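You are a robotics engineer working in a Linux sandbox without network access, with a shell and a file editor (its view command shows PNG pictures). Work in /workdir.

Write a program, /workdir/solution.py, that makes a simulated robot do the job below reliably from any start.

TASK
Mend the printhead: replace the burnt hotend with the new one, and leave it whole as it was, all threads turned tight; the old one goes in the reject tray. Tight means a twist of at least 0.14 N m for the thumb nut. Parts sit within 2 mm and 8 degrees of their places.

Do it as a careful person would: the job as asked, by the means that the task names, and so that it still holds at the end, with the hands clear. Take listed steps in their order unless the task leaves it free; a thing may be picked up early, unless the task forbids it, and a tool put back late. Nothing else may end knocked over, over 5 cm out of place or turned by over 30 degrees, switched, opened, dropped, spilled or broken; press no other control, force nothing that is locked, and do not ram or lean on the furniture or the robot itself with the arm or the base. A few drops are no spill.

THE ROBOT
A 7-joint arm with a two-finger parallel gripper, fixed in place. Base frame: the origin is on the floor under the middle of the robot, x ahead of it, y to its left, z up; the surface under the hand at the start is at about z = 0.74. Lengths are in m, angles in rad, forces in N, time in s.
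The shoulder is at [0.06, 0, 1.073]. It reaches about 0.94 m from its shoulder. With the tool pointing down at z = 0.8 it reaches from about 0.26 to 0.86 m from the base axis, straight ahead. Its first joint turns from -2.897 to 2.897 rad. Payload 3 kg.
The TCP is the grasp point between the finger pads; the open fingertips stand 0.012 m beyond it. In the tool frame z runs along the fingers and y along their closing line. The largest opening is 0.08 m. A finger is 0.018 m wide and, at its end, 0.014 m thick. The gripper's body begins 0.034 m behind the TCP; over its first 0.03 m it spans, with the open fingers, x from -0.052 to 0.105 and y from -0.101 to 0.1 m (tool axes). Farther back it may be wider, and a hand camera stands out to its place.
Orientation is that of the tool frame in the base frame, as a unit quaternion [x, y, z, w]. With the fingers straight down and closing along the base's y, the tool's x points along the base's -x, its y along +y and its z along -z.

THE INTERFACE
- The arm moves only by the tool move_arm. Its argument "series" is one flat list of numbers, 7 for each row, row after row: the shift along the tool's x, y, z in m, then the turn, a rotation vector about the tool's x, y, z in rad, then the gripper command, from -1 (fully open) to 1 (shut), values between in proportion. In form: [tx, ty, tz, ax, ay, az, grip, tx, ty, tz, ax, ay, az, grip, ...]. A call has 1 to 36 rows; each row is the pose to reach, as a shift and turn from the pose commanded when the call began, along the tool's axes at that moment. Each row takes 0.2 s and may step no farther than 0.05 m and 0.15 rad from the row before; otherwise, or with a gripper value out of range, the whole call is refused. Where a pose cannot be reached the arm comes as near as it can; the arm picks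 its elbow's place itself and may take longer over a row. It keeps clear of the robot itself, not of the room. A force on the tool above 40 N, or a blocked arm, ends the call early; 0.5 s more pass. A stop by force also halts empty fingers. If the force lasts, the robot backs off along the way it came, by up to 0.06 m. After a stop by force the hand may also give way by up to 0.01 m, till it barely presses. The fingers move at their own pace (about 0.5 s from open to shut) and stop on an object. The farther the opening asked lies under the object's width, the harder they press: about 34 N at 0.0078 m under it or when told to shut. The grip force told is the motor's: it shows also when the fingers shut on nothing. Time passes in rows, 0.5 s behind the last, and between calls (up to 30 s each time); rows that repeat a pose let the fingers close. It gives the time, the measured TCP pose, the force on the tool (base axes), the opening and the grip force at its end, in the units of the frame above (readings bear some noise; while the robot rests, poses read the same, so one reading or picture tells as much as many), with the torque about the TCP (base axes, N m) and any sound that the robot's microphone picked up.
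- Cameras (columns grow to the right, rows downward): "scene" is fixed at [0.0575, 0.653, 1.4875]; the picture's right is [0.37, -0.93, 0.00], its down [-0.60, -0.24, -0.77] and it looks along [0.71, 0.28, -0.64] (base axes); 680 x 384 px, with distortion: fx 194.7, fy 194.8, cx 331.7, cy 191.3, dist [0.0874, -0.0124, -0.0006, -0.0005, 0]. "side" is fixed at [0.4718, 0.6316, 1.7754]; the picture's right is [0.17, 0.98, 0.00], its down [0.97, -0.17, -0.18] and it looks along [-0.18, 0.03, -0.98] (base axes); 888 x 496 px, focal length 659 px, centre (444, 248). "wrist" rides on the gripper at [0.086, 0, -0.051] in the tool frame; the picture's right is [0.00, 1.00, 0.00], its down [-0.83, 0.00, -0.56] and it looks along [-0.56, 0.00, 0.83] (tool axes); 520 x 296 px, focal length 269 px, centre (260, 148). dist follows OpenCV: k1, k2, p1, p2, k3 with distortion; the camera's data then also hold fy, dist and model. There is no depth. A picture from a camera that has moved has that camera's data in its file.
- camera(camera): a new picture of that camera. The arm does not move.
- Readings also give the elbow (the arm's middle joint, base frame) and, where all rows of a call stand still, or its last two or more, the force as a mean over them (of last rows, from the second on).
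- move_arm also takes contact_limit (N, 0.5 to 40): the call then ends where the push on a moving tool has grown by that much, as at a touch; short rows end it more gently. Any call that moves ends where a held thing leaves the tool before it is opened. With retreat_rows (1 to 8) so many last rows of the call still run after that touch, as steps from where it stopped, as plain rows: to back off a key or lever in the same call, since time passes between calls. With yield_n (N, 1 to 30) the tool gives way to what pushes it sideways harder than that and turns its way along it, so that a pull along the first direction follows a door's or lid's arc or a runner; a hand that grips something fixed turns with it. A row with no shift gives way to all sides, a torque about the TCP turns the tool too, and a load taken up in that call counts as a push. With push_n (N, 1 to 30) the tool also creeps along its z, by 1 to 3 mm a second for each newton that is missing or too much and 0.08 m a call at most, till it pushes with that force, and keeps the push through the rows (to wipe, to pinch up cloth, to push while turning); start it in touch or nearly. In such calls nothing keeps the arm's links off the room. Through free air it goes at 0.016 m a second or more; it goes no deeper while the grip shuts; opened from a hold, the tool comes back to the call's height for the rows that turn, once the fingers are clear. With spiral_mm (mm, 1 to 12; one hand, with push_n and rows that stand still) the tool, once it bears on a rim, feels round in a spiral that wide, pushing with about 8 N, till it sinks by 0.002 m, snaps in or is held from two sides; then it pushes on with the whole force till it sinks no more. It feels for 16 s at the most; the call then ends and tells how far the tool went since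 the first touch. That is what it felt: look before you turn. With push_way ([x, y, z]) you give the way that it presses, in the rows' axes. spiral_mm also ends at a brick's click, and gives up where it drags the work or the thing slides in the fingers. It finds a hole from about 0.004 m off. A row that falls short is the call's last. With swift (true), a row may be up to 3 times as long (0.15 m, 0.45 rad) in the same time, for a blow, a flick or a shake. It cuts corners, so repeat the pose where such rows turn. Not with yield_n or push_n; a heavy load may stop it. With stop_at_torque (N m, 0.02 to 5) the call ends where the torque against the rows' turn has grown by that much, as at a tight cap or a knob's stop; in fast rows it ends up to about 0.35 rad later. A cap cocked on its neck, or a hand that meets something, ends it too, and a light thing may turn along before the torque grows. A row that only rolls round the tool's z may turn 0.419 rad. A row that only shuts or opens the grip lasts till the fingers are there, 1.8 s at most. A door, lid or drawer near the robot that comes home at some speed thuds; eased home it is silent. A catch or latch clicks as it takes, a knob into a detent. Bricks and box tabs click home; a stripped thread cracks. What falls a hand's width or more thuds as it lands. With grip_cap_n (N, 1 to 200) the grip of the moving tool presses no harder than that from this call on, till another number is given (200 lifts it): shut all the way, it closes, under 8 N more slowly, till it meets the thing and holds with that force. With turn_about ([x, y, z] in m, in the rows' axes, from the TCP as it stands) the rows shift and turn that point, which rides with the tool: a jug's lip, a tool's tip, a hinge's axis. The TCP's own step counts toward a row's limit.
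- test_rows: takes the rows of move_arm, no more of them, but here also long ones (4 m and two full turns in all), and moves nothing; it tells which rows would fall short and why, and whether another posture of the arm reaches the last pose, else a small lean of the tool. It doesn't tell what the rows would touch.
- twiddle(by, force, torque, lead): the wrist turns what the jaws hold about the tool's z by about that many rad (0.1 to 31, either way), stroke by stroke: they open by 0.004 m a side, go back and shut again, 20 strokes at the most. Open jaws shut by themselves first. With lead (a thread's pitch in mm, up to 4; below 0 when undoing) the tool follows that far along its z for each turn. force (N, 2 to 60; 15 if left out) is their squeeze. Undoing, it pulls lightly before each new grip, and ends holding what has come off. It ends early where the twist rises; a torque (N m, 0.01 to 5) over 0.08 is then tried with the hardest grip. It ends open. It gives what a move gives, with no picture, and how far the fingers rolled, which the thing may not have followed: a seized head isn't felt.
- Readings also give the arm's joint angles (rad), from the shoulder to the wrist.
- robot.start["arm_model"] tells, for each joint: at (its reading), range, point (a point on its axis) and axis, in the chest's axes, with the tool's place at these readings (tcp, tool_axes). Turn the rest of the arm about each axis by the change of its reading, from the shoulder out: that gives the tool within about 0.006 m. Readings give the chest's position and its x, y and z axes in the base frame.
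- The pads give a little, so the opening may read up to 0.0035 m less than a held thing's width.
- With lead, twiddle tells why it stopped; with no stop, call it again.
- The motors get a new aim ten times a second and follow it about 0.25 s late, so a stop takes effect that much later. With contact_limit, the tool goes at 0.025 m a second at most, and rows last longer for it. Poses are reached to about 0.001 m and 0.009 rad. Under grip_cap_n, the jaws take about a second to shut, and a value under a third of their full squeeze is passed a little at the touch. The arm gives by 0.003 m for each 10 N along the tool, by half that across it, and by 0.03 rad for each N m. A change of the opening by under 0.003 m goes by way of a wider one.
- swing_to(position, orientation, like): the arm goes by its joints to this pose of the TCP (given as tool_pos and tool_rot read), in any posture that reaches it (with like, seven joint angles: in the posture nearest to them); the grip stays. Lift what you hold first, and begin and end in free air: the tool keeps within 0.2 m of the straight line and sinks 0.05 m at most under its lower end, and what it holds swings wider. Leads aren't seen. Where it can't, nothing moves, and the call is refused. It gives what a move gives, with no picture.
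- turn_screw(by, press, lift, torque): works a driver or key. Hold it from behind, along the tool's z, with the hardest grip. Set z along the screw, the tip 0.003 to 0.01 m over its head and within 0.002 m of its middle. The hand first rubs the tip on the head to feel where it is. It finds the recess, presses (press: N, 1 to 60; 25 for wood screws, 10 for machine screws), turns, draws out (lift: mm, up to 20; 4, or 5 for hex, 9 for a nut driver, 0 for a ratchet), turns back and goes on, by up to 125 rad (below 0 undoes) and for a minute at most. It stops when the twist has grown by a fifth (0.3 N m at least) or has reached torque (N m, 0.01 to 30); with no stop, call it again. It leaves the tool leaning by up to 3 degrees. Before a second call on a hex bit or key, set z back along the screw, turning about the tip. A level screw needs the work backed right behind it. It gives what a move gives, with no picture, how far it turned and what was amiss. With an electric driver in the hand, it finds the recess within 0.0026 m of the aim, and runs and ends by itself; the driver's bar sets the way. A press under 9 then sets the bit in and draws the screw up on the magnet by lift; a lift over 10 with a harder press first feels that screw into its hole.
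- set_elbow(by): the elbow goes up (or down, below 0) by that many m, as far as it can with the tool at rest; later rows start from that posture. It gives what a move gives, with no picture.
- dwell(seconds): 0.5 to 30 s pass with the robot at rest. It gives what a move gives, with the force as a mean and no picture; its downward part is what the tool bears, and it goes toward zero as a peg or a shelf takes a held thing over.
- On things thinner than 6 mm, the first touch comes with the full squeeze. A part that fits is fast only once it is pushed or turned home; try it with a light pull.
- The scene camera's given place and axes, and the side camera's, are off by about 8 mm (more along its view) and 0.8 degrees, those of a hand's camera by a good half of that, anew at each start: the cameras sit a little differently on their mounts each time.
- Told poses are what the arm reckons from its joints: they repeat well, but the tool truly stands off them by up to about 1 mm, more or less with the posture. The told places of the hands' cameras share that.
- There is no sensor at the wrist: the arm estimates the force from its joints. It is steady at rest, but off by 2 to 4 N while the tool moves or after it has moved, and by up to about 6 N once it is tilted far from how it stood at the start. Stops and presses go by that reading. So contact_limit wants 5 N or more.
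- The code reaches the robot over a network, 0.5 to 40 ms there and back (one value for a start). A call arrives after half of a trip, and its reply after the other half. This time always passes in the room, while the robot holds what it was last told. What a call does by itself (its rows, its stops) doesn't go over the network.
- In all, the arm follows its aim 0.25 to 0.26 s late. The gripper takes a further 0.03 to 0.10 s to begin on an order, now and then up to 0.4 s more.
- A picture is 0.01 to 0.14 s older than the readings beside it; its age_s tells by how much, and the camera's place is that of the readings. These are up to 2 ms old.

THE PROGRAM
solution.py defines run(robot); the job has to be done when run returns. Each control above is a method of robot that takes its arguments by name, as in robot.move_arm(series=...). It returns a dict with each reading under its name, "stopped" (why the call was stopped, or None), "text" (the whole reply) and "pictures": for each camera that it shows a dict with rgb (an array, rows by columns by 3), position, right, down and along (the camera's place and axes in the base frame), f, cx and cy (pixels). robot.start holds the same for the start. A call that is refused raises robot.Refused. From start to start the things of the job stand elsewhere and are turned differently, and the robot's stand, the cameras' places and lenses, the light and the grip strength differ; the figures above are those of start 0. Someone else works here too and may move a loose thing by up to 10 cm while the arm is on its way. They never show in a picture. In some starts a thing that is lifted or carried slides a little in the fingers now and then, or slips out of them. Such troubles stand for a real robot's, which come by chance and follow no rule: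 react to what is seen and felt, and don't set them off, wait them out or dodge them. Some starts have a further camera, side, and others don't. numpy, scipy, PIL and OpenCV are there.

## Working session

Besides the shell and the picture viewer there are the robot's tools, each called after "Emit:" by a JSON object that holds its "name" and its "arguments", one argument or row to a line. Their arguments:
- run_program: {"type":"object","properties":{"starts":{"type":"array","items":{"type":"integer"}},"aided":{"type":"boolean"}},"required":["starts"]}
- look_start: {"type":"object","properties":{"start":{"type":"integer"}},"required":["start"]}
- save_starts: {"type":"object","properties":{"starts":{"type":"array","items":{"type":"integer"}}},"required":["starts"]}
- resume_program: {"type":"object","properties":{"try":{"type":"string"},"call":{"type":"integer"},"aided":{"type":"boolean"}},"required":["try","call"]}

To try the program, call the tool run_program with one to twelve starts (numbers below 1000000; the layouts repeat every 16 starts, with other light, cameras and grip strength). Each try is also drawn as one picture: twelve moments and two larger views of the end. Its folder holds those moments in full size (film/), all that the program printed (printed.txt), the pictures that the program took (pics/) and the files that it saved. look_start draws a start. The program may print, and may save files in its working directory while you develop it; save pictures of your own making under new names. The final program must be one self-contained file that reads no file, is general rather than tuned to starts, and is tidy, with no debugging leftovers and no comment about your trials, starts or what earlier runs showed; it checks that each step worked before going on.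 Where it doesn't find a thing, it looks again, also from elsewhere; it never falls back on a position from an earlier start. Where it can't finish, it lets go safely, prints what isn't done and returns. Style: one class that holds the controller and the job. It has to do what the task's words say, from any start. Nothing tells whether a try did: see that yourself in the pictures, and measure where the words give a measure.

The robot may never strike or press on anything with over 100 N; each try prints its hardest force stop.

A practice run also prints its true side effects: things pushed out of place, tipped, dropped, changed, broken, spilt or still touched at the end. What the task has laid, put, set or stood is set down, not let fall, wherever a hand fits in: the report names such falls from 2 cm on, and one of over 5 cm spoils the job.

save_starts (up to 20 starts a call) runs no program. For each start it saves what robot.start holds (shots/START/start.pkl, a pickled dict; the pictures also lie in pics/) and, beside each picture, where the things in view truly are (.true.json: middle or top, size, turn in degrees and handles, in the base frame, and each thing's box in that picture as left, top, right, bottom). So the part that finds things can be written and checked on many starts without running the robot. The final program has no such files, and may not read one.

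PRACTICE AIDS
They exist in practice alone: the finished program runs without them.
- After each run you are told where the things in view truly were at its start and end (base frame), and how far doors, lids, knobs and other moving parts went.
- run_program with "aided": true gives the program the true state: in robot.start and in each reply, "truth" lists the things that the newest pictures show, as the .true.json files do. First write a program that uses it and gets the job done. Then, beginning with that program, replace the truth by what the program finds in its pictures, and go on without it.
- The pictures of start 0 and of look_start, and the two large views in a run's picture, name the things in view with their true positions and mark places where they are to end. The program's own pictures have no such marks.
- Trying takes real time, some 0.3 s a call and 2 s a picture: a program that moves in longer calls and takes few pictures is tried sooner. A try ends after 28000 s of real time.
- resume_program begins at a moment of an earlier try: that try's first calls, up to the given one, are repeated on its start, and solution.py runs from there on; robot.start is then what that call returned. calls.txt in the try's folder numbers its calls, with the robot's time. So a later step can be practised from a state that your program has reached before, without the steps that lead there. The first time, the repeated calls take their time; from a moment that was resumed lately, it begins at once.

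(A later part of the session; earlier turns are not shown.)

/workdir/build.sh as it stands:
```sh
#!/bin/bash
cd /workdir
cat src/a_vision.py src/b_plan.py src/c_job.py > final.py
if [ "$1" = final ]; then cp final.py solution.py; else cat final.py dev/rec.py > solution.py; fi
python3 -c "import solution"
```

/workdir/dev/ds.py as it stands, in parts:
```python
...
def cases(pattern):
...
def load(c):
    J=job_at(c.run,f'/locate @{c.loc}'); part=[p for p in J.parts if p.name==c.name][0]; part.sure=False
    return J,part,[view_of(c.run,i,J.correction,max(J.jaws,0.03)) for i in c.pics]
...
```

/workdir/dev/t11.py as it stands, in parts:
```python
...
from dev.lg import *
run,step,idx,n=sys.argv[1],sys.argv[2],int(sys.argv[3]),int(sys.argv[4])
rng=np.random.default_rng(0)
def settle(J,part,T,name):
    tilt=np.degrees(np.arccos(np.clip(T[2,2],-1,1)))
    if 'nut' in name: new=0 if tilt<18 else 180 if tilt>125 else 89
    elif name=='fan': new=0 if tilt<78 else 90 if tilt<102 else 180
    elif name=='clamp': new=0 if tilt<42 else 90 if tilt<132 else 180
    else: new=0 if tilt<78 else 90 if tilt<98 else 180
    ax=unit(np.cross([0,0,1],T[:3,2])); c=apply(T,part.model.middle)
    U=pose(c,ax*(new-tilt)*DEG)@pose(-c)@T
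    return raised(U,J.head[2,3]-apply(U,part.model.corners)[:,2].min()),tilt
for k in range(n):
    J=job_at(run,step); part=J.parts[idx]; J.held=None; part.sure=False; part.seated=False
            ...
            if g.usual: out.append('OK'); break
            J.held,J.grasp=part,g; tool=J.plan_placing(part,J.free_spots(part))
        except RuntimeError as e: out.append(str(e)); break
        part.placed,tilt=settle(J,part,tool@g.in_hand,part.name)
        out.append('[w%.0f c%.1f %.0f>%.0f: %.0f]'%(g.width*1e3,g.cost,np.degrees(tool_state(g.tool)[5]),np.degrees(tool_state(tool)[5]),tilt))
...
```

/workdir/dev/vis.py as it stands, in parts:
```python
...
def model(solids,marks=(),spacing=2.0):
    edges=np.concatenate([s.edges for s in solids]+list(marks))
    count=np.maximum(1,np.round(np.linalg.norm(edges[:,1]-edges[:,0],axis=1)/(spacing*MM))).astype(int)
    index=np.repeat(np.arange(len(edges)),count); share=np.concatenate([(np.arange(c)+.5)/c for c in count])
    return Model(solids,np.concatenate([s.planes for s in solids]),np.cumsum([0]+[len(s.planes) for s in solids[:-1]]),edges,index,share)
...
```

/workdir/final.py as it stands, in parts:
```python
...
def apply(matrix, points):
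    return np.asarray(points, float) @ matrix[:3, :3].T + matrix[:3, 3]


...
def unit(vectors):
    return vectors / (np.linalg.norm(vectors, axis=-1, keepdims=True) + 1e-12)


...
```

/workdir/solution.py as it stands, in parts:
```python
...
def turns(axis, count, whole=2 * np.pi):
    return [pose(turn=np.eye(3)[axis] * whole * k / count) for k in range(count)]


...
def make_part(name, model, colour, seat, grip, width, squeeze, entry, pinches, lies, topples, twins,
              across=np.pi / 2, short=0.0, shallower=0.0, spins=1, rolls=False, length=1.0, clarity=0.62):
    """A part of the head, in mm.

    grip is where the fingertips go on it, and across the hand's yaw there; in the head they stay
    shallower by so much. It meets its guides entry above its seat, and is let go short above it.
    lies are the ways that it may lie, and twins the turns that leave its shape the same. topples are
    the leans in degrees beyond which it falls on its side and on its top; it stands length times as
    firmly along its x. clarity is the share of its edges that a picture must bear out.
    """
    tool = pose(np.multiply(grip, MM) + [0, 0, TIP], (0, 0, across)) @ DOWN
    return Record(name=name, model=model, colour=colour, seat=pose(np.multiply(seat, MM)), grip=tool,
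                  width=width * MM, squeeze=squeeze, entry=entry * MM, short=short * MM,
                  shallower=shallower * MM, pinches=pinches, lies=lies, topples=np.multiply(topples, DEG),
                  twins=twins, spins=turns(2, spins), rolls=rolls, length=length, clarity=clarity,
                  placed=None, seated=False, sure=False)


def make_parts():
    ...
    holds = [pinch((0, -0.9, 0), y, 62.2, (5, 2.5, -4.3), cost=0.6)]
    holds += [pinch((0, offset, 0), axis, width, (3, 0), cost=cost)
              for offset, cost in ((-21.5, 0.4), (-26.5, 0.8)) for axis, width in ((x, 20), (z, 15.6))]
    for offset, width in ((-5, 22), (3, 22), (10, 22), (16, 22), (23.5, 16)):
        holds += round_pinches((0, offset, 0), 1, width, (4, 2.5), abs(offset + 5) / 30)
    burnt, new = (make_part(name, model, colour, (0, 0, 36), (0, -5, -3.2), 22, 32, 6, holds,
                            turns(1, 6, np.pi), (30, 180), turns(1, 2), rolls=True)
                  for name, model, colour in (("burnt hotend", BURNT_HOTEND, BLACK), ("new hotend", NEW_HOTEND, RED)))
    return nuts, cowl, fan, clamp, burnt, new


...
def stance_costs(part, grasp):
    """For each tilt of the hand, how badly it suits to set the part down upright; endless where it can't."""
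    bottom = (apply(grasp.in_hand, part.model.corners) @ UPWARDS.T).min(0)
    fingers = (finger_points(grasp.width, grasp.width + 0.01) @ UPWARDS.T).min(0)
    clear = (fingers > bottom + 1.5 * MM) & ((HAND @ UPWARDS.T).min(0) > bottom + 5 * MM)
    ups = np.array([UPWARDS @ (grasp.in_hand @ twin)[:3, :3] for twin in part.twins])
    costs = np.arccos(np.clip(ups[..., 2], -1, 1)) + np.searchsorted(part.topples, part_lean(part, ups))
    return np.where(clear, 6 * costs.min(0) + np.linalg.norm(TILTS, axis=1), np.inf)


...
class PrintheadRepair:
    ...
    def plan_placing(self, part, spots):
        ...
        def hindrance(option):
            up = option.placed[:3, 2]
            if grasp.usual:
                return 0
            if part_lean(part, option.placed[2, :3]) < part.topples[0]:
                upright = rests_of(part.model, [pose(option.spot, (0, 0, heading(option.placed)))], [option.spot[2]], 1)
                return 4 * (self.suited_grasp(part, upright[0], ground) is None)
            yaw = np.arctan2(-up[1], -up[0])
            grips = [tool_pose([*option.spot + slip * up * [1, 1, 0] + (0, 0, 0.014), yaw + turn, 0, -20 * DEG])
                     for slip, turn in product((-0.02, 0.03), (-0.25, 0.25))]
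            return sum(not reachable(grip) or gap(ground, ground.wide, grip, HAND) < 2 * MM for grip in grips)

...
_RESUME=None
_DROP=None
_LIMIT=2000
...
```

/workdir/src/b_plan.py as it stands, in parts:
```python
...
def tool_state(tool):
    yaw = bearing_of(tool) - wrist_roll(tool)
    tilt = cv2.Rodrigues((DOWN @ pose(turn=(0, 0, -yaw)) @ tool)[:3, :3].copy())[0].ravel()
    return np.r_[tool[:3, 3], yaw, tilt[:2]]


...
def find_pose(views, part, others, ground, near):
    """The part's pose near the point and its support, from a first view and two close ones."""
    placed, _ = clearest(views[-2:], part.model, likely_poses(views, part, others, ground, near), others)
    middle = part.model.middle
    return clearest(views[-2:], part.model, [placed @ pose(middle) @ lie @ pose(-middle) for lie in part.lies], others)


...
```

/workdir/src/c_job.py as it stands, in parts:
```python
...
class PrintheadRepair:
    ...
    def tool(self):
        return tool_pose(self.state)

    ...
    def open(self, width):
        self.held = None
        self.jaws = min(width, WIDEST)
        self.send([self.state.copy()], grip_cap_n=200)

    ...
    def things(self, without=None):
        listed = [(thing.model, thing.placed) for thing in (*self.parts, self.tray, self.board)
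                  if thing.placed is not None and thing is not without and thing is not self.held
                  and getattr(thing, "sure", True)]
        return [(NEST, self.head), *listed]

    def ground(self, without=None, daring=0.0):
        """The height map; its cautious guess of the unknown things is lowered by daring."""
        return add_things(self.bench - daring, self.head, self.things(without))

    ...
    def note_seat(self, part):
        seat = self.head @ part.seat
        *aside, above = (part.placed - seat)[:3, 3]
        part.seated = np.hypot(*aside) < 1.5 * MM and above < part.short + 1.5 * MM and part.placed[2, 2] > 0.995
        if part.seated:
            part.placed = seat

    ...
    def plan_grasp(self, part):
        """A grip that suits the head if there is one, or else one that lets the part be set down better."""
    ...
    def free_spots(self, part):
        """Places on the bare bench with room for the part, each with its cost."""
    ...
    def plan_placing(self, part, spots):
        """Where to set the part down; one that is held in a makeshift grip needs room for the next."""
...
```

```bash
cd /workdir && python3 - <<'EOF'
s=open('dev/t11.py').read()
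s=s.replace("    ax=unit(np.cross([0,0,1],T[:3,2])); c=apply(T,part.model.middle)\n","""    ax=unit(np.cross([0,0,1],T[:3,2])); c=apply(T,part.model.middle)
    if name in('clamp','fan','cowl'):
        up=T[2,:3]; k=np.argmax(np.abs(up)/np.ptp(part.model.corners,axis=0)*[1,1,1]); n=T[:3,k]*np.sign(up[k]); ax=unit(np.cross([0,0,1],n)); new=tilt-np.degrees(np.arccos(min(1,n[2])))
""")
s=s.replace("tool=J.plan_placing(part,J.free_spots(part))\n","tool=J.plan_placing(part,J.free_spots(part))\n            if tool is None: out.append('NO PLACE'); break\n")
s=s.replace("for k in range(n):","for k in range(n if __name__=='__main__' else 0):").replace("run,step,idx,n=sys.argv[1],sys.argv[2],int(sys.argv[3]),int(sys.argv[4])","if __name__=='__main__': run,step,idx,n=sys.argv[1],sys.argv[2],int(sys.argv[3]),int(sys.argv[4])")
open('dev/t11.py','w').write(s)
EOF
cat > dev/t14.py <<'EOF'
from dev.ds import *
from dev.t11 import settle
import time
C=cases('025*')
for k in eval(sys.argv[1]):
    c=C[k]; J,part,views=load(c); T,s=find_pose(views,part,J.things(part),J.ground(part),c.mid); part.placed=T; part.sure=True; J.held=None; J.note_seat(part)
    out=[fmt(J,T)]; t0=time.time()
    for _ in range(5):
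        J.held=None; g=J.plan_grasp(part)
        if g is None: out.append('NO ROOM'); break
        if g.usual: out.append('OK'); break
        J.held,J.grasp=part,g; tool=J.plan_placing(part,J.free_spots(part))
        if tool is None: out.append('NO PLACE'); break
        part.placed,tilt=settle(J,part,tool@g.in_hand,part.name)
        out.append('[w%.0f c%.1f %s>%.0f: %.0f]'%(g.width*1e3,g.cost,np.degrees(tool_state(g.tool)[4:]).round(),np.degrees(tool_state(tool)[5]),tilt))
    print(k,part.name,*out,'%.0fs'%(time.time()-t0),flush=True)
EOF
export OMP_NUM_THREADS=1; (python3 -m dev.t14 "[13,110,199,146,165]" & python3 -m dev.t14 "[170,106,272,87,261]"; wait);  (python3 -m dev.t11 018_start13 "fit the rear" 4 3 & python3 -m dev.t11 018_start13 "fit the rear" 2 2; wait) | cut -c1-250
```

```text
13 cowl [-36.1, -49.6, 14.5] [49.8, 7.1, -24.1] [w74 c2.4 [-7. -0.]>25: 1] OK 2s
170 clamp [24.9, -13.8, 41.3] [105.2, -53.8, 89.5] [w13 c3.4 [ 0. 47.]>-5: 75] [w12 c0.6 [ -0. -20.]>50: 20] OK 11s
110 cowl [-48.4, -96.4, 11.7] [-18.6, -11.5, 11.7] [w53 c0.1 [0. 0.]>-5: 7] OK 0s
199 cowl [20.9, -156.2, 15.1] [-174.2, -24.1, -0.1] [w53 c0.1 [-0. -0.]>25: 1] OK 0s
146 cowl [20.4, -73.7, 27.0] [-0.5, -5.3, -1.2] OK 0s
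106 burnt hotend [-0.7, 0.5, 37.6] [-0.2, -2.3, 89.5] [w62 c1.0 [ -2. -10.]>50: 30] OK 9s
165 cowl [-86.7, -9.1, 10.5] [-8.5, 2.5, -15.3] [w53 c0.9 [15. -0.]>0: 3] OK 0s
272 clamp [136.8, -142.0, 22.5] [9.1, 0.0, 90.1] [w12 c0.6 [  0. -20.]>50: 20] OK 3s
87 clamp [21.3, 89.6, 1.7] [-169.3, -2.2, -1.3] [w44 c1.4 [-1. -0.]>0: 2] OK 8s
261 clamp [192.1, -129.0, 13.4] [-154.0, -1.4, 179.9] [w44 c1.0 [ -0. -20.]>45: 116] [w44 c1.0 [  0. -20.]>45: 25] OK 16s
clamp [-126.   -5.] tilt 90 [w44 c1.7 -20>50: 20] OK 6s
cowl [  93. -154.] tilt 180 [w53 c3.1 47>-40: 92] [w53 c0.5 -20>55: 15] OK 8s
cowl [125. -30.] tilt 180 [w53 c3.1 47>-40: 92] [w53 c0.5 -20>55: 15] OK 9s
clamp [113.  -5.] tilt 180 [w12 c3.4 47>-35: 97] [w12 c0.6 -20>50: 20] OK 14s
clamp [  93. -154.] tilt 90 [w44 c1.0 -20>45: 25] OK 5s
```

```bash
cd /workdir && cat > /tmp/e.py <<'EOF'
from dev.ed import *
sub(B,[
("twins=twins, spins=turns(2, spins), rolls=rolls, length=length, clarity=clarity,\n","twins=twins, stances=twins, spins=turns(2, spins), rolls=rolls, length=length, clarity=clarity,\n"),
("    return nuts, cowl, fan, clamp, burnt, new\n","    burnt.stances = turns(1, 24)\n    return nuts, cowl, fan, clamp, burnt, new\n"),
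("(grasp.in_hand @ twin)[:3, :3] for twin in part.twins])","(grasp.in_hand @ stance)[:3, :3] for stance in part.stances])"),
])
sub(C,[("            if grasp.usual:\n                return 0\n","            if grasp.usual or part is self.burnt:\n                return 0\n")])
EOF
PYTHONPATH=. python3 /tmp/e.py && ./build.sh && python3 -m dev.t14 "[106]" && sed -i "s/^_DROP=None/_DROP=dict(p=0.28,steps=['take off','fit','put'],seed=0)/" solution.py
```

```text
106 burnt hotend [-0.7, 0.5, 37.6] [-0.2, -2.3, 89.5] [w62 c0.8 [-2. -0.]>0: 90] [w22 c0.1 [0. 0.]>0: 90] [w22 c0.1 [0. 0.]>0: 90] [w22 c0.1 [0. 0.]>0: 90] [w22 c0.1 [0. 0.]>0: 90] 1s
```

Emit:
{"name": "run_program", "arguments": {
  "starts": [32,34,38,39,41,44,45,46,48,49,52,53]
}}

```text
start 32: the program ran to its end; ended at 1145 s after 694 calls; force stops 0; side effects: none; picture: runs/026_start32/film.png
truly, at the start (base frame, m): new hotend middle [0.261, 0.703, 0.751], turned 60.0 degrees; hotend clamp middle [0.42, 0.646, 0.783], turned -45.0 degrees; cooling fan middle [0.4, 0.627, 0.792], turned -45.0 degrees; slatted cowl middle [0.405, 0.631, 0.791], turned -45.0 degrees; thumb nut middle [0.397, 0.673, 0.8], turned -45.0 degrees; thumb nut middle [0.414, 0.591, 0.8], turned -45.0 degrees; head tray top [0.531, 0.504, 0.744], turned -148.0 degrees; levelling knob middle [-0.139, 0.585, 0.747], turned 45.0 degrees; levelling knob middle [-0.2, 0.525, 0.747], turned 45.0 degrees
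truly, at the end (base frame, m): new hotend middle [0.405, 0.632, 0.776], turned -45.0 degrees; hotend clamp middle [0.42, 0.647, 0.783], turned -45.0 degrees; cooling fan middle [0.4, 0.627, 0.792], turned -45.0 degrees; slatted cowl middle [0.405, 0.632, 0.791], turned -45.0 degrees; thumb nut middle [0.397, 0.673, 0.8], turned 169.0 degrees; thumb nut middle [0.414, 0.591, 0.8], turned 104.0 degrees; burnt hotend middle [0.537, 0.502, 0.755], turned 16.0 degrees; head tray top [0.531, 0.504, 0.744], turned -148.0 degrees; reject tray middle [0.531, 0.504, 0.752], turned -148.0 degrees; planet gear middle [0.605, 0.414, 0.747], turned -11.0 degrees; planet gear middle [0.668, 0.371, 0.747], turned -28.0 degrees; ring gear middle [0.76, 0.456, 0.747], turned -45.0 degrees; planet gear middle [0.711, 0.308, 0.747], turned -45.0 degrees; hotend rest middle [0.3, 0.76, 0.752], turned -34.0 degrees; printhead leaflet middle [0.516, 0.88, 0.873], turned -59.0 degrees; post cap middle [0.873, 0.414, 0.747], turned -45.0 degrees
(injected drop of burnt hotend )
Trying to put the burnt hotend in the reject tray: the burnt hotend slipped out of the fingers
Trying to fit the front thumb nut: the front thumb nut is not where it was
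The printhead is mended.

start 34: the program ran to its end; ended at 1683 s after 951 calls; force stops 0; side effects: none; picture: runs/026_start34/film.png
truly, at the start (base frame, m): new hotend middle [0.447, 0.765, 0.751], turned 11.0 degrees; hotend clamp middle [0.491, 0.646, 0.783], turned -45.0 degrees; cooling fan middle [0.471, 0.627, 0.792], turned -45.0 degrees; slatted cowl middle [0.476, 0.631, 0.791], turned -45.0 degrees; thumb nut middle [0.467, 0.673, 0.8], turned -45.0 degrees; thumb nut middle [0.484, 0.591, 0.8], turned -45.0 degrees; burnt hotend middle [0.475, 0.631, 0.776], turned -45.0 degrees; head tray top [0.606, 0.529, 0.744], turned -143.0 degrees; reject tray middle [0.606, 0.529, 0.752], turned -143.0 degrees; planet gear middle [0.675, 0.414, 0.747], turned -11.0 degrees; planet gear middle [0.739, 0.371, 0.747], turned -28.0 degrees
truly, at the end (base frame, m): new hotend middle [0.476, 0.631, 0.776], turned -45.0 degrees; hotend clamp middle [0.491, 0.647, 0.783], turned -44.0 degrees; cooling fan middle [0.471, 0.627, 0.792], turned -45.0 degrees; slatted cowl middle [0.476, 0.632, 0.791], turned -45.0 degrees; thumb nut middle [0.467, 0.673, 0.8], turned 137.0 degrees; thumb nut middle [0.484, 0.591, 0.8], turned 117.0 degrees; burnt hotend middle [0.607, 0.534, 0.755], turned -104.0 degrees; head tray top [0.606, 0.529, 0.744], turned -143.0 degrees; reject tray middle [0.606, 0.529, 0.752], turned -143.0 degrees; planet gear middle [0.675, 0.414, 0.747], turned -11.0 degrees; planet gear middle [0.739, 0.371, 0.747], turned -28.0 degrees; ring gear middle [0.831, 0.456, 0.747], turned -45.0 degrees; planet gear middle [0.781, 0.308, 0.747], turned -45.0 degrees; hotend rest middle [0.387, 0.756, 0.752], turned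 -82.0 degrees; printhead leaflet middle [0.778, 0.821, 0.873], turned -59.0 degrees; post cap middle [0.944, 0.414, 0.747], turned -45.0 degrees
(injected drop of cowl )
Trying to fit the cowl: the cowl slipped out of the fingers
(injected drop of front thumb nut )
Trying to fit the front thumb nut: the front thumb nut slipped out of the fingers
Trying to fit the front thumb nut: the front thumb nut does not come to lie upright
Trying to fit the front thumb nut: the front thumb nut does not come to lie upright
The printhead is mended.

start 38: the program ran to its end; ended at 1174 s after 705 calls; force stops 0; side effects: none; picture: runs/026_start38/film.png
truly, at the start (base frame, m): new hotend middle [0.627, 0.149, 0.751], turned 176.0 degrees; hotend clamp middle [0.754, 0.01, 0.783], turned -90.0 degrees; cooling fan middle [0.726, 0.01, 0.792], turned -90.0 degrees; slatted cowl middle [0.733, 0.01, 0.791], turned -90.0 degrees; thumb nut middle [0.756, 0.045, 0.8], turned -90.0 degrees; thumb nut middle [0.71, -0.025, 0.8], turned -90.0 degrees; head tray top [0.602, -0.004, 0.744], turned -46.0 degrees; reject tray middle [0.602, -0.004, 0.752], turned -46.0 degrees; hotend rest middle [0.725, 0.18, 0.752], turned -90.0 degrees; levelling knob middle [0.315, 0.362, 0.747], turned 0.0 degrees
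truly, at the end (base frame, m): new hotend middle [0.733, 0.01, 0.776], turned -91.0 degrees; hotend clamp middle [0.754, 0.01, 0.783], turned -90.0 degrees; cooling fan middle [0.726, 0.01, 0.792], turned -90.0 degrees; slatted cowl middle [0.733, 0.01, 0.791], turned -90.0 degrees; thumb nut middle [0.756, 0.045, 0.8], turned -69.0 degrees; thumb nut middle [0.71, -0.025, 0.8], turned 107.0 degrees; burnt hotend middle [0.6, -0.006, 0.755], turned -61.0 degrees; head tray top [0.603, -0.004, 0.744], turned -46.0 degrees; reject tray middle [0.603, -0.004, 0.752], turned -46.0 degrees; hotend rest middle [0.725, 0.18, 0.752], turned -90.0 degrees; printhead leaflet middle [0.925, 0.045, 0.873], turned -84.0 degrees; planet gear middle [0.72, -0.285, 0.747], turned -56.0 degrees; planet gear middle [0.735, -0.36, 0.747], turned -73.0 degrees
(injected drop of rear thumb nut )
Trying to take off the rear thumb nut: the rear thumb nut slipped out of the fingers
(injected drop of fan )
Trying to take off the fan: the fan slipped out of the fingers
(injected drop of clamp )
Trying to take off the clamp: the clamp slipped out of the fingers
Trying to fit the cowl: the fingers missed the cowl
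Trying to fit the rear thumb nut: the rear thumb nut slipped out of the fingers
The printhead is mended.

start 39: the program ran to its end; ended at 1100 s after 673 calls; force stops 0; side effects: none; picture: runs/026_start39/film.png
truly, at the start (base frame, m): new hotend middle [0.619, 0.045, 0.751], turned 120.0 degrees; hotend clamp middle [0.754, 0.01, 0.783], turned -90.0 degrees; cooling fan middle [0.726, 0.01, 0.792], turned -90.0 degrees; slatted cowl middle [0.733, 0.01, 0.791], turned -90.0 degrees; thumb nut middle [0.756, 0.045, 0.8], turned -90.0 degrees; thumb nut middle [0.71, -0.025, 0.8], turned -90.0 degrees; head tray top [0.667, -0.138, 0.744], turned -21.0 degrees; reject tray middle [0.667, -0.138, 0.752], turned -21.0 degrees
truly, at the end (base frame, m): new hotend middle [0.732, 0.01, 0.776], turned -90.0 degrees; hotend clamp middle [0.754, 0.01, 0.783], turned -90.0 degrees; cooling fan middle [0.726, 0.01, 0.792], turned -90.0 degrees; slatted cowl middle [0.734, 0.01, 0.791], turned -90.0 degrees; thumb nut middle [0.756, 0.045, 0.8], turned 106.0 degrees; thumb nut middle [0.71, -0.025, 0.8], turned -171.0 degrees; burnt hotend middle [0.667, -0.146, 0.755], turned -180.0 degrees; head tray top [0.664, -0.144, 0.744], turned -17.0 degrees; reject tray middle [0.664, -0.144, 0.752], turned -17.0 degrees; planet gear middle [0.72, -0.285, 0.747], turned -56.0 degrees; planet gear middle [0.735, -0.36, 0.747], turned -73.0 degrees; planet gear middle [0.72, -0.435, 0.747], turned -90.0 degrees; ring gear middle [0.86, -0.365, 0.747], turned -90.0 degrees; hotend rest middle [0.725, 0.18, 0.752], turned -90.0 degrees
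(injected drop of front thumb nut )
Trying to take off the front thumb nut: the front thumb nut slipped out of the fingers
Trying to take off the rear thumb nut: the rear thumb nut slipped out of the fingers
Trying to take off the cowl: the cowl slipped out of the fingers
(injected drop of burnt hotend )
Trying to put the burnt hotend in the reject tray: the burnt hotend slipped out of the fingers
(injected drop of cowl )
Trying to fit the cowl: the cowl slipped out of the fingers
The printhead is mended.

start 41: the program ran to its end; ended at 1775 s after 990 calls; force stops 0; side effects: none; picture: runs/026_start41/film.png
truly, at the start (base frame, m): new hotend middle [0.347, 0.53, 0.751], turned -3.0 degrees; hotend clamp middle [0.42, 0.646, 0.783], turned -45.0 degrees; cooling fan middle [0.4, 0.627, 0.792], turned -45.0 degrees; slatted cowl middle [0.405, 0.631, 0.791], turned -45.0 degrees; thumb nut middle [0.397, 0.673, 0.8], turned -45.0 degrees; thumb nut middle [0.414, 0.591, 0.8], turned -45.0 degrees; head tray top [0.549, 0.551, 0.744], turned -75.0 degrees
truly, at the end (base frame, m): new hotend middle [0.405, 0.631, 0.776], turned -45.0 degrees; hotend clamp middle [0.42, 0.647, 0.783], turned -45.0 degrees; cooling fan middle [0.4, 0.627, 0.792], turned -45.0 degrees; slatted cowl middle [0.405, 0.632, 0.791], turned -45.0 degrees; thumb nut middle [0.397, 0.673, 0.8], turned 47.0 degrees; thumb nut middle [0.414, 0.591, 0.8], turned 55.0 degrees; burnt hotend middle [0.549, 0.552, 0.755], turned -45.0 degrees; head tray top [0.549, 0.551, 0.744], turned -75.0 degrees; reject tray middle [0.549, 0.551, 0.752], turned -75.0 degrees; planet gear middle [0.605, 0.414, 0.747], turned -11.0 degrees; planet gear middle [0.668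, 0.371, 0.747], turned -28.0 degrees; ring gear middle [0.76, 0.456, 0.747], turned -45.0 degrees; planet gear middle [0.711, 0.308, 0.747], turned -45.0 degrees; printhead leaflet middle [0.61, 0.892, 0.873], turned -35.0 degrees; hotend rest middle [0.279, 0.746, 0.752], turned -45.0 degrees; post cap middle [0.873, 0.414, 0.747], turned -45.0 degrees
(injected drop of front thumb nut )
Trying to take off the front thumb nut: the front thumb nut slipped out of the fingers
(injected drop of cowl )
Trying to take off the cowl: the cowl slipped out of the fingers
(injected drop of clamp )
Trying to fit the clamp: the clamp slipped out of the fingers
Trying to fit the clamp: the clamp does not come to lie upright
(injected drop of fan )
Trying to fit the fan: the fan slipped out of the fingers
(injected drop of front thumb nut )
Trying to fit the front thumb nut: the front thumb nut slipped out of the fingers
Trying to fit the front thumb nut: the front thumb nut does not come to lie upright
The printhead is mended.

start 44: the program ran to its end; ended at 1400 s after 813 calls; force stops 0; side effects: none; picture: runs/026_start44/film.png
truly, at the start (base frame, m): new hotend middle [0.216, 0.476, 0.751], turned -115.0 degrees; hotend clamp middle [0.42, 0.576, 0.783], turned -45.0 degrees; cooling fan middle [0.4, 0.556, 0.792], turned -45.0 degrees; slatted cowl middle [0.405, 0.561, 0.791], turned -45.0 degrees; thumb nut middle [0.397, 0.602, 0.8], turned -45.0 degrees; thumb nut middle [0.414, 0.52, 0.8], turned -45.0 degrees; head tray top [0.478, 0.388, 0.744], turned -28.0 degrees; reject tray middle [0.478, 0.388, 0.752], turned -28.0 degrees; hotend rest middle [0.21, 0.564, 0.752], turned -47.0 degrees; planet gear middle [0.605, 0.343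, 0.747], turned -11.0 degrees; printhead leaflet middle [0.564, 0.743, 0.873], turned -35.0 degrees; planet gear middle [0.668, 0.301, 0.747], turned -28.0 degrees
truly, at the end (base frame, m): new hotend middle [0.405, 0.56, 0.776], turned -45.0 degrees; hotend clamp middle [0.42, 0.576, 0.783], turned -45.0 degrees; cooling fan middle [0.4, 0.556, 0.792], turned -45.0 degrees; slatted cowl middle [0.405, 0.561, 0.791], turned -45.0 degrees; thumb nut middle [0.397, 0.602, 0.8], turned 171.0 degrees; thumb nut middle [0.414, 0.52, 0.8], turned -25.0 degrees; burnt hotend middle [0.481, 0.389, 0.755], turned -45.0 degrees; head tray top [0.479, 0.388, 0.744], turned -28.0 degrees; reject tray middle [0.479, 0.388, 0.752], turned -28.0 degrees; planet gear middle [0.605, 0.343, 0.747], turned -11.0 degrees; planet gear middle [0.668, 0.301, 0.747], turned -28.0 degrees; planet gear middle [0.711, 0.237, 0.747], turned -45.0 degrees; ring gear middle [0.76, 0.386, 0.747], turned -45.0 degrees; hotend rest middle [0.21, 0.564, 0.752], turned -47.0 degrees; printhead leaflet middle [0.564, 0.743, 0.873], turned -35.0 degrees
(injected drop of front thumb nut )
Trying to take off the front thumb nut: the front thumb nut slipped out of the fingers
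(injected drop of cowl )
Trying to take off the cowl: the cowl slipped out of the fingers
(injected drop of fan )
Trying to take off the fan: the fan slipped out of the fingers
(injected drop of clamp )
Trying to fit the clamp: the clamp slipped out of the fingers
(injected drop of fan )
Trying to fit the fan: the fan slipped out of the fingers
(injected drop of front thumb nut )
Trying to fit the front thumb nut: the front thumb nut slipped out of the fingers
The printhead is mended.

start 45: the program ran to its end; ended at 1253 s after 758 calls; force stops 0; side effects: none; picture: runs/026_start45/film.png
truly, at the start (base frame, m): new hotend middle [0.259, 0.507, 0.762], turned 139.0 degrees; hotend clamp middle [0.455, 0.54, 0.783], turned -45.0 degrees; cooling fan middle [0.436, 0.52, 0.792], turned -45.0 degrees; slatted cowl middle [0.441, 0.525, 0.791], turned -45.0 degrees; thumb nut middle [0.432, 0.566, 0.8], turned -45.0 degrees; thumb nut middle [0.449, 0.484, 0.8], turned -45.0 degrees; head tray top [0.567, 0.494, 0.744], turned -35.0 degrees; levelling knob middle [-0.104, 0.479, 0.747], turned 45.0 degrees; levelling knob middle [-0.164, 0.419, 0.747], turned 45.0 degrees; levelling knob middle [-0.161, 0.535, 0.747], turned 45.0 degrees; levelling knob middle [-0.221, 0.475, 0.747], turned 45.0 degrees; rail wheel middle [-0.175, 0.628, 0.745], turned 45.0 degrees; rail wheel middle [-0.214, 0.589, 0.745], turned 45.0 degrees; rail wheel middle [-0.253, 0.55, 0.745], turned 45.0 degrees; rail wheel middle [-0.292, 0.511, 0.745], turned 45.0 degrees; tall bed spacer middle [-0.228, 0.663, 0.749], turned 45.0 degrees
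truly, at the end (base frame, m): new hotend middle [0.44, 0.525, 0.776], turned -45.0 degrees; hotend clamp middle [0.456, 0.54, 0.783], turned -45.0 degrees; cooling fan middle [0.436, 0.521, 0.792], turned -45.0 degrees; slatted cowl middle [0.441, 0.526, 0.791], turned -45.0 degrees; thumb nut middle [0.432, 0.566, 0.8], turned 145.0 degrees; thumb nut middle [0.449, 0.484, 0.8], turned 155.0 degrees; burnt hotend middle [0.567, 0.495, 0.755], turned -45.0 degrees; head tray top [0.568, 0.495, 0.744], turned -35.0 degrees; reject tray middle [0.568, 0.495, 0.752], turned -35.0 degrees; printhead leaflet middle [0.617, 0.702, 0.873], turned -46.0 degrees; planet gear middle [0.64, 0.308, 0.747], turned -11.0 degrees; planet gear middle [0.704, 0.265, 0.747], turned -28.0 degrees; ring gear middle [0.795, 0.35, 0.747], turned -45.0 degrees; hotend rest middle [0.285, 0.564, 0.752], turned -83.0 degrees; planet gear middle [0.746, 0.201, 0.747], turned -45.0 degrees
(injected drop of cowl )
Trying to take off the cowl: the cowl slipped out of the fingers
(injected drop of new hotend )
Trying to fit the new hotend: the new hotend slipped out of the fingers
Trying to fit the new hotend: something is in the way under the new hotend
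Trying to fit the new hotend: something is in the way under the new hotend
Trying to fit the new hotend: the new hotend slipped out of the fingers
Trying to fit the cowl: something is in the way under the cowl
The printhead is mended.

start 46: the program ran to its end; ended at 1620 s after 938 calls; force stops 0; side effects: none; picture: runs/026_start46/film.png
truly, at the start (base frame, m): new hotend middle [0.289, 0.693, 0.751], turned -132.0 degrees; hotend clamp middle [0.42, 0.646, 0.783], turned -45.0 degrees; cooling fan middle [0.4, 0.627, 0.792], turned -45.0 degrees; slatted cowl middle [0.405, 0.631, 0.791], turned -45.0 degrees; thumb nut middle [0.397, 0.673, 0.8], turned -45.0 degrees; thumb nut middle [0.414, 0.591, 0.8], turned -45.0 degrees; burnt hotend middle [0.405, 0.631, 0.776], turned -45.0 degrees; head tray top [0.554, 0.618, 0.744], turned 139.0 degrees; hotend rest middle [0.204, 0.667, 0.752], turned -23.0 degrees
truly, at the end (base frame, m): new hotend middle [0.405, 0.631, 0.776], turned -45.0 degrees; hotend clamp middle [0.42, 0.647, 0.783], turned -45.0 degrees; cooling fan middle [0.4, 0.627, 0.792], turned -46.0 degrees; slatted cowl middle [0.406, 0.632, 0.791], turned -45.0 degrees; thumb nut middle [0.397, 0.673, 0.8], turned 154.0 degrees; thumb nut middle [0.414, 0.591, 0.8], turned 127.0 degrees; burnt hotend middle [0.552, 0.621, 0.755], turned -45.0 degrees; head tray top [0.554, 0.618, 0.744], turned 139.0 degrees; reject tray middle [0.554, 0.618, 0.752], turned 139.0 degrees; printhead leaflet middle [0.717, 0.772, 0.873], turned -48.0 degrees; planet gear middle [0.605, 0.414, 0.747], turned -11.0 degrees; planet gear middle [0.668, 0.371, 0.747], turned -28.0 degrees; ring gear middle [0.76, 0.456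, 0.747], turned -45.0 degrees; hotend rest middle [0.204, 0.667, 0.752], turned -23.0 degrees; planet gear middle [0.711, 0.308, 0.747], turned -45.0 degrees; post cap middle [0.873, 0.414, 0.747], turned -45.0 degrees
(injected drop of fan )
Trying to take off the fan: the fan slipped out of the fingers
(injected drop of new hotend )
Trying to fit the new hotend: the new hotend slipped out of the fingers
Trying to fit the clamp: the fingers met something on the way in
Trying to fit the clamp: the fingers met something on the way in
(injected drop of front thumb nut )
Trying to fit the front thumb nut: the front thumb nut slipped out of the fingers
Trying to fit the front thumb nut: the front thumb nut does not come to lie upright
The printhead is mended.

start 48: the program ran to its end; ended at 988 s after 633 calls; force stops 0; side effects: none; picture: runs/026_start48/film.png
truly, at the start (base frame, m): new hotend middle [0.261, 0.703, 0.751], turned 60.0 degrees; hotend clamp middle [0.42, 0.646, 0.783], turned -45.0 degrees; cooling fan middle [0.4, 0.627, 0.792], turned -45.0 degrees; slatted cowl middle [0.405, 0.631, 0.791], turned -45.0 degrees; thumb nut middle [0.397, 0.673, 0.8], turned -45.0 degrees; thumb nut middle [0.414, 0.591, 0.8], turned -45.0 degrees; head tray top [0.531, 0.504, 0.744], turned -148.0 degrees; levelling knob middle [-0.139, 0.585, 0.747], turned 45.0 degrees; levelling knob middle [-0.2, 0.525, 0.747], turned 45.0 degrees; levelling knob middle [-0.196, 0.641, 0.747], turned 45.0 degrees; levelling knob middle [-0.256, 0.581, 0.747], turned 45.0 degrees; rail wheel middle [-0.211, 0.734, 0.745], turned 45.0 degrees; rail wheel middle [-0.25, 0.695, 0.745], turned 45.0 degrees; rail wheel middle [-0.289, 0.656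, 0.745], turned 45.0 degrees
truly, at the end (base frame, m): new hotend middle [0.405, 0.631, 0.776], turned -45.0 degrees; hotend clamp middle [0.42, 0.646, 0.783], turned -45.0 degrees; cooling fan middle [0.4, 0.627, 0.792], turned -45.0 degrees; slatted cowl middle [0.405, 0.632, 0.791], turned -45.0 degrees; thumb nut middle [0.397, 0.673, 0.8], turned 171.0 degrees; thumb nut middle [0.414, 0.591, 0.8], turned 139.0 degrees; burnt hotend middle [0.532, 0.505, 0.755], turned -14.0 degrees; head tray top [0.531, 0.504, 0.744], turned -148.0 degrees; reject tray middle [0.531, 0.504, 0.752], turned -148.0 degrees; planet gear middle [0.605, 0.414, 0.747], turned -11.0 degrees; planet gear middle [0.668, 0.371, 0.747], turned -28.0 degrees; ring gear middle [0.76, 0.456, 0.747], turned -45.0 degrees; planet gear middle [0.711, 0.308, 0.747], turned -45.0 degrees; hotend rest middle [0.3, 0.76, 0.752], turned -34.0 degrees; printhead leaflet middle [0.516, 0.88, 0.873], turned -59.0 degrees; post cap middle [0.873, 0.414, 0.747], turned -45.0 degrees
The printhead is mended.

start 49: the program ran to its end; ended at 1231 s after 747 calls; force stops 0; side effects: none; picture: runs/026_start49/film.png
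truly, at the start (base frame, m): new hotend middle [0.187, 0.521, 0.751], turned -39.0 degrees; hotend clamp middle [0.385, 0.54, 0.783], turned -45.0 degrees; cooling fan middle [0.365, 0.521, 0.792], turned -45.0 degrees; slatted cowl middle [0.37, 0.525, 0.791], turned -45.0 degrees; thumb nut middle [0.361, 0.566, 0.8], turned -45.0 degrees; thumb nut middle [0.378, 0.484, 0.8], turned -45.0 degrees; head tray top [0.499, 0.503, 0.744], turned -114.0 degrees; hotend rest middle [0.243, 0.446, 0.752], turned -63.0 degrees
truly, at the end (base frame, m): new hotend middle [0.369, 0.525, 0.776], turned 134.0 degrees; hotend clamp middle [0.385, 0.541, 0.783], turned -45.0 degrees; cooling fan middle [0.365, 0.521, 0.792], turned -45.0 degrees; slatted cowl middle [0.37, 0.526, 0.791], turned -45.0 degrees; thumb nut middle [0.361, 0.566, 0.8], turned 172.0 degrees; thumb nut middle [0.378, 0.484, 0.8], turned 90.0 degrees; burnt hotend middle [0.5, 0.503, 0.755], turned -75.0 degrees; head tray top [0.499, 0.503, 0.744], turned -114.0 degrees; reject tray middle [0.499, 0.503, 0.752], turned -114.0 degrees; planet gear middle [0.569, 0.308, 0.747], turned -11.0 degrees; printhead leaflet middle [0.639, 0.718, 0.873], turned -33.0 degrees; planet gear middle [0.633, 0.265, 0.747], turned -28.0 degrees; ring gear middle [0.725, 0.35, 0.747], turned -45.0 degrees; hotend rest middle [0.243, 0.446, 0.752], turned -63.0 degrees; planet gear middle [0.675, 0.202, 0.747], turned -45.0 degrees; post cap middle [0.838, 0.308, 0.747], turned -45.0 degrees
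(injected drop of front thumb nut )
Trying to take off the front thumb nut: the front thumb nut slipped out of the fingers
(injected drop of cowl )
Trying to take off the cowl: the cowl slipped out of the fingers
(injected drop of clamp )
Trying to fit the clamp: the clamp slipped out of the fingers
(injected drop of fan )
Trying to fit the fan: the fan slipped out of the fingers
The printhead is mended.

start 52: the program ran to its end; ended at 1235 s after 738 calls; force stops 0; side effects: none; picture: runs/026_start52/film.png
truly, at the start (base frame, m): new hotend middle [0.366, 0.689, 0.752], turned -55.0 degrees; hotend clamp middle [0.455, 0.682, 0.783], turned -45.0 degrees; cooling fan middle [0.435, 0.662, 0.792], turned -45.0 degrees; slatted cowl middle [0.44, 0.667, 0.791], turned -45.0 degrees; thumb nut middle [0.432, 0.708, 0.8], turned -45.0 degrees; thumb nut middle [0.449, 0.626, 0.8], turned -45.0 degrees; head tray top [0.51, 0.538, 0.744], turned -67.0 degrees; reject tray middle [0.51, 0.538, 0.752], turned -67.0 degrees
truly, at the end (base frame, m): new hotend middle [0.44, 0.667, 0.776], turned 135.0 degrees; hotend clamp middle [0.456, 0.682, 0.783], turned -45.0 degrees; cooling fan middle [0.436, 0.662, 0.792], turned -45.0 degrees; slatted cowl middle [0.441, 0.667, 0.791], turned -45.0 degrees; thumb nut middle [0.432, 0.708, 0.8], turned 48.0 degrees; thumb nut middle [0.449, 0.626, 0.8], turned -75.0 degrees; burnt hotend middle [0.512, 0.536, 0.755], turned -15.0 degrees; head tray top [0.51, 0.538, 0.744], turned -67.0 degrees; reject tray middle [0.51, 0.538, 0.752], turned -67.0 degrees; planet gear middle [0.64, 0.449, 0.747], turned -11.0 degrees; planet gear middle [0.704, 0.407, 0.747], turned -28.0 degrees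; hotend rest middle [0.315, 0.781, 0.752], turned -45.0 degrees; printhead leaflet middle [0.652, 0.845, 0.873], turned -37.0 degrees; ring gear middle [0.795, 0.492, 0.747], turned -45.0 degrees; planet gear middle [0.746, 0.343, 0.747], turned -45.0 degrees
(injected drop of front thumb nut )
Trying to take off the front thumb nut: the front thumb nut slipped out of the fingers
(injected drop of rear thumb nut )
Trying to take off the rear thumb nut: the rear thumb nut slipped out of the fingers
(injected drop of new hotend )
Trying to fit the new hotend: the new hotend slipped out of the fingers
Trying to fit the rear thumb nut: the fingers missed the rear thumb nut
(injected drop of front thumb nut )
Trying to fit the front thumb nut: the front thumb nut slipped out of the fingers
The printhead is mended.

start 53: the program ran to its end; ended at 1201 s after 705 calls; force stops 0; side effects: none; picture: runs/026_start53/film.png
truly, at the start (base frame, m): new hotend middle [0.874, 0.33, 0.751], turned -148.0 degrees; hotend clamp middle [0.804, 0.16, 0.783], turned -90.0 degrees; cooling fan middle [0.776, 0.16, 0.792], turned -90.0 degrees; slatted cowl middle [0.783, 0.16, 0.791], turned -90.0 degrees; thumb nut middle [0.806, 0.195, 0.8], turned -90.0 degrees; thumb nut middle [0.76, 0.125, 0.8], turned -90.0 degrees; head tray top [0.727, 0.032, 0.744], turned -102.0 degrees; reject tray middle [0.727, 0.032, 0.752], turned -102.0 degrees
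truly, at the end (base frame, m): new hotend middle [0.783, 0.16, 0.776], turned -90.0 degrees; hotend clamp middle [0.804, 0.16, 0.783], turned -90.0 degrees; cooling fan middle [0.776, 0.16, 0.792], turned -90.0 degrees; slatted cowl middle [0.784, 0.16, 0.791], turned -90.0 degrees; thumb nut middle [0.806, 0.195, 0.8], turned 102.0 degrees; thumb nut middle [0.76, 0.125, 0.8], turned 74.0 degrees; burnt hotend middle [0.728, 0.031, 0.755], turned -60.0 degrees; head tray top [0.727, 0.032, 0.744], turned -102.0 degrees; reject tray middle [0.727, 0.032, 0.752], turned -102.0 degrees; planet gear middle [0.77, -0.135, 0.747], turned -56.0 degrees; planet gear middle [0.785, -0.21, 0.747], turned -73.0 degrees; hotend rest middle [0.775, 0.33, 0.752], turned -90.0 degrees; ring gear middle [0.91, -0.215, 0.747], turned -90.0 degrees; planet gear middle [0.77, -0.285, 0.747], turned -90.0 degrees; printhead leaflet middle [1.106, 0.126, 0.873], turned -71.0 degrees
(injected drop of cowl )
Trying to take off the cowl: the cowl slipped out of the fingers
(injected drop of clamp )
Trying to take off the clamp: the clamp slipped out of the fingers
(injected drop of clamp )
Trying to fit the clamp: the clamp slipped out of the fingers
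The printhead is mended.
```

```bash
cd /workdir && grep -h "ELBOW" runs/026_*/trace.txt | head -5; grep -h "==== withdraw" runs/026_*/trace.txt | cut -d q -f2; awk '/==== fit the new hotend/{f=1} /==== fit the clamp/{f=0} f' runs/026_start49/trace.txt | grep "plan_grasp\|inspect\|plan_placing\|measure() \|shut(32\|! " | cut -c1-170; grep -m1 "measure() " runs/026_start49/trace.txt; for s in 34; do awk '/==== fit the front/{f=1} f' runs/026_start$s/trace.txt | grep "plan_grasp\|inspect\|plan_placing\|measure() \|! " | cut -c1-150 | sed 's/front thumb //; s/^ *//' | head -50; done
```

```text
ELBOW [0.216, 0.892, 0.815, 2.117, -0.67, 0.414, -0.81] [0.71, 0.639, 0.414, 2.147, 0.319, 0.339, -1.51]
ELBOW [-0.677, 0.963, 0.831, 1.662, -0.869, 0.937, -2.637] [-0.211, 0.738, 0.255, 1.709, -0.269, 0.737, -2.953]
ELBOW [-0.005, 0.899, 0.838, 2.11, -0.642, 0.464, -1.124] [0.482, 0.639, 0.429, 2.142, 0.265, 0.386, -1.751]
ELBOW [0.368, 0.857, 0.817, 1.995, -0.543, 0.916, -2.15] [1.011, 0.611, 0.168, 2.021, 0.122, 0.822, -2.588]
ELBOW [1.92, 0.564, -0.801, 2.063, 0.595, 0.754, -0.037] [1.655, 0.459, -0.518, 2.079, 0.349, 0.688, 0.12]
 [1.075, 0.625, -0.295, 1.742, 0.243, 0.81, -0.117]
 [0.679, 0.84, 0.152, 1.33, -0.136, 0.984, 0.588]
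 [0.148, 0.236, -0.155, 2.354, 0.066, 0.559, -0.07]
 [-0.213, 0.429, -0.03, 2.04, 0.007, 0.674, -0.253]
 [0.686, 0.744, 0.204, 1.511, -0.173, 0.906, 0.161]
 [0.726, 0.316, 0.017, 2.229, -0.014, 0.597, -0.035]
 [1.253, 0.744, -0.571, 1.644, 0.483, 0.901, -0.283]
 [0.892, 0.937, 0.019, 1.148, -0.016, 1.058, 0.131]
 [0.611, 0.613, 0.236, 1.745, -0.187, 0.805, 0.15]
 [1.031, 0.567, -0.223, 1.827, 0.171, 0.764, -0.848]
 [0.728, 0.649, 0.188, 1.67, -0.148, 0.843, 0.721]
 [0.056, 0.541, -0.009, 1.847, 0.007, 0.756, 0.044]
      plan_grasp(new hotend) = G(tool([-127.3, -128.3, 20.7] yaw 95.7 lean 5.8) w22.0 c0.60 True)
        shut(32) = 0.0206
      inspect(new hotend) = . in_hand [4.41, 0.26, 9.5] [-0.1, 10.1, -89.8] pic 38
    inspect(new hotend) = . in_hand [4.65, -0.25, 9.87] [-0.3, 9.9, -89.9] pic 39
      plan_grasp(new hotend) = G(tool([-0.0, -5.0, 45.5] yaw 90.0 lean 0.0) w22.0 c0.00 True)
    measure() = pose([-125.9, -133.3, 11.3] zxy [-174.3, 0.4, 17.7])
plan_grasp(nut) = G(tool([-0.4, -114.4, 30.1] yaw 90.9 lean 0.3) w21.4 c0.00 True)
inspect(nut) = . in_hand [-0.33, -0.06, 29.29] [-0.2, -0.1, 90.0] pic 76
! insert: the nut slipped out of the fingers
measure() = pose([127.3, -211.2, 10.4] zxy [-142.2, 82.2, 85.5])
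plan_grasp(nut) = G(tool([105.9, -224.3, 16.9] yaw 9.3 lean 20.0) w21.4 c2.46 False)
inspect(nut) = . in_hand [-21.44, 4.27, 15.97] [-57.2, -41.8, 56.0] pic 87
plan_placing(nut, [120]) = pose([-18.5, -114.3, 28.3] zxy [-177.8, -4.3, -124.9])
inspect(nut) = . in_hand [-21.64, 4.42, 15.6] [-56.5, -43.1, 54.1] pic 88
measure() = pose([-19.1, -130.2, 5.5] zxy [69.4, 18.8, 73.5])
plan_grasp(nut) = G(tool([-12.5, -111.7, 18.4] yaw -142.9 lean 10.1) w21.4 c2.98 False)
inspect(nut) = . in_hand [-13.67, -0.39, 23.7] [-44.3, -0.7, 91.2] pic 93
plan_placing(nut, [120]) = tool([-6.0, -118.5, 26.6] yaw -150.0 lean 45.0)
inspect(nut) = . in_hand [-13.29, -2.77, 23.94] [-43.2, -3.4, 95.2] pic 94
measure() = pose([-0.1, -125.8, 10.5] zxy [0.3, 6.6, 90.1])
plan_grasp(nut) = G(tool([21.3, -125.9, 16.7] yaw 156.1 lean 20.0) w21.4 c2.49 False)
inspect(nut) = . in_hand [-11.19, 1.82, 21.31] [-40.3, -24.2, 59.8] pic 99
plan_placing(nut, [120]) = tool([-22.4, -114.9, 23.2] yaw 180.0 lean 45.3)
inspect(nut) = . in_hand [-11.44, 1.72, 20.93] [-39.2, -24.4, 59.1] pic 100
measure() = pose([-26.9, -108.1, 9.1] zxy [-159.1, -17.7, -86.0])
plan_grasp(nut) = G(tool([-6.1, -101.6, 17.8] yaw -136.4 lean 12.3) w21.4 c2.42 False)
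inspect(nut) = . in_hand [-19.91, -0.89, 13.68] [-67.1, -14.0, 85.9] pic 105
plan_placing(nut, [120]) = pose([-17.9, -115.5, 25.6] zxy [180.0, 0.0, -125.0])
inspect(nut) = . in_hand [-19.75, -1.01, 14.11] [-64.2, -16.2, 83.3] pic 106
measure() = pose([-27.1, -109.9, 9.5] zxy [-171.6, -85.9, -60.7])
plan_grasp(nut) = G(tool([-4.4, -118.6, 17.6] yaw 134.7 lean 10.6) w21.4 c2.43 False)
inspect(nut) = . in_hand [-22.89, 0.87, 17.73] [-59.7, -24.9, 74.9] pic 111
plan_placing(nut, [120]) = pose([-18.3, -114.4, 29.8] zxy [180.0, 0.0, -125.0])
inspect(nut) = . in_hand [-23.39, 2.55, 16.59] [-64.7, -21.8, 73.0] pic 112
! fetch: the nut does not come to lie upright
measure() = pose([-20.0, -124.9, 10.1] zxy [40.4, -60.3, 84.9])
plan_grasp(nut) = G(tool([-3.7, -108.7, 15.8] yaw -135.2 lean 0.4) w21.4 c0.10 False)
inspect(nut) = . in_hand [-23.67, -0.3, 4.23] [-90.5, 0.3, 90.5] pic 117
plan_placing(nut, [120]) = pose([-28.2, -160.2, 25.6] zxy [180.0, 0.0, -125.0])
inspect(nut) = . in_hand [-23.86, 0.45, 3.65] [-91.5, -1.2, 88.8] pic 118
measure() = pose([-42.0, -162.9, 5.1] zxy [26.5, 50.9, 65.4])
plan_grasp(nut) = G(tool([-18.8, -160.2, 17.8] yaw -172.7 lean 10.1) w21.2 c0.84 False)
inspect(nut) = . in_hand [-21.1, 0.15, 15.67] [-65.6, 7.2, 92.6] pic 123
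plan_placing(nut, [120]) = pose([-18.4, -115.0, 27.5] zxy [180.0, 0.0, -125.0])
inspect(nut) = . in_hand [-16.45, -0.87, 22.37] [-45.9, 3.6, 95.7] pic 124
plan_placing(nut, [120]) = tool([-3.6, -117.6, 27.7] yaw -150.0 lean 45.0)
inspect(nut) = . in_hand [-16.76, 0.04, 22.06] [-47.4, 4.4, 94.6] pic 125
measure() = pose([1.0, -126.2, 5.6] zxy [50.3, 34.3, 70.3])
plan_grasp(nut) = G(tool([19.6, -113.4, 19.9] yaw -125.3 lean 12.8) w21.4 c2.65 False)
inspect(nut) = . in_hand [-22.59, -1.27, 14.76] [-69.5, 34.5, 105.6] pic 130
plan_placing(nut, [120]) = pose([63.5, -143.8, 29.0] zxy [27.8, 4.3, -124.9])
inspect(nut) = . in_hand [-20.41, -2.5, 24.89] [-46.4, 21.5, 118.5] pic 131
plan_placing(nut, [120]) = tool([5.9, -117.4, 31.8] yaw -0.0 lean 51.0)
inspect(nut) = . in_hand [-20.04, -3.85, 25.19] [-46.4, 20.9, 121.4] pic 132
measure() = tool([-37.4, -97.7, 29.3] yaw 178.7 lean 1.7)
plan_grasp(nut) = G(tool([-37.4, -100.0, 18.0] yaw 88.7 lean 20.0) w21.4 c1.49 False)
```

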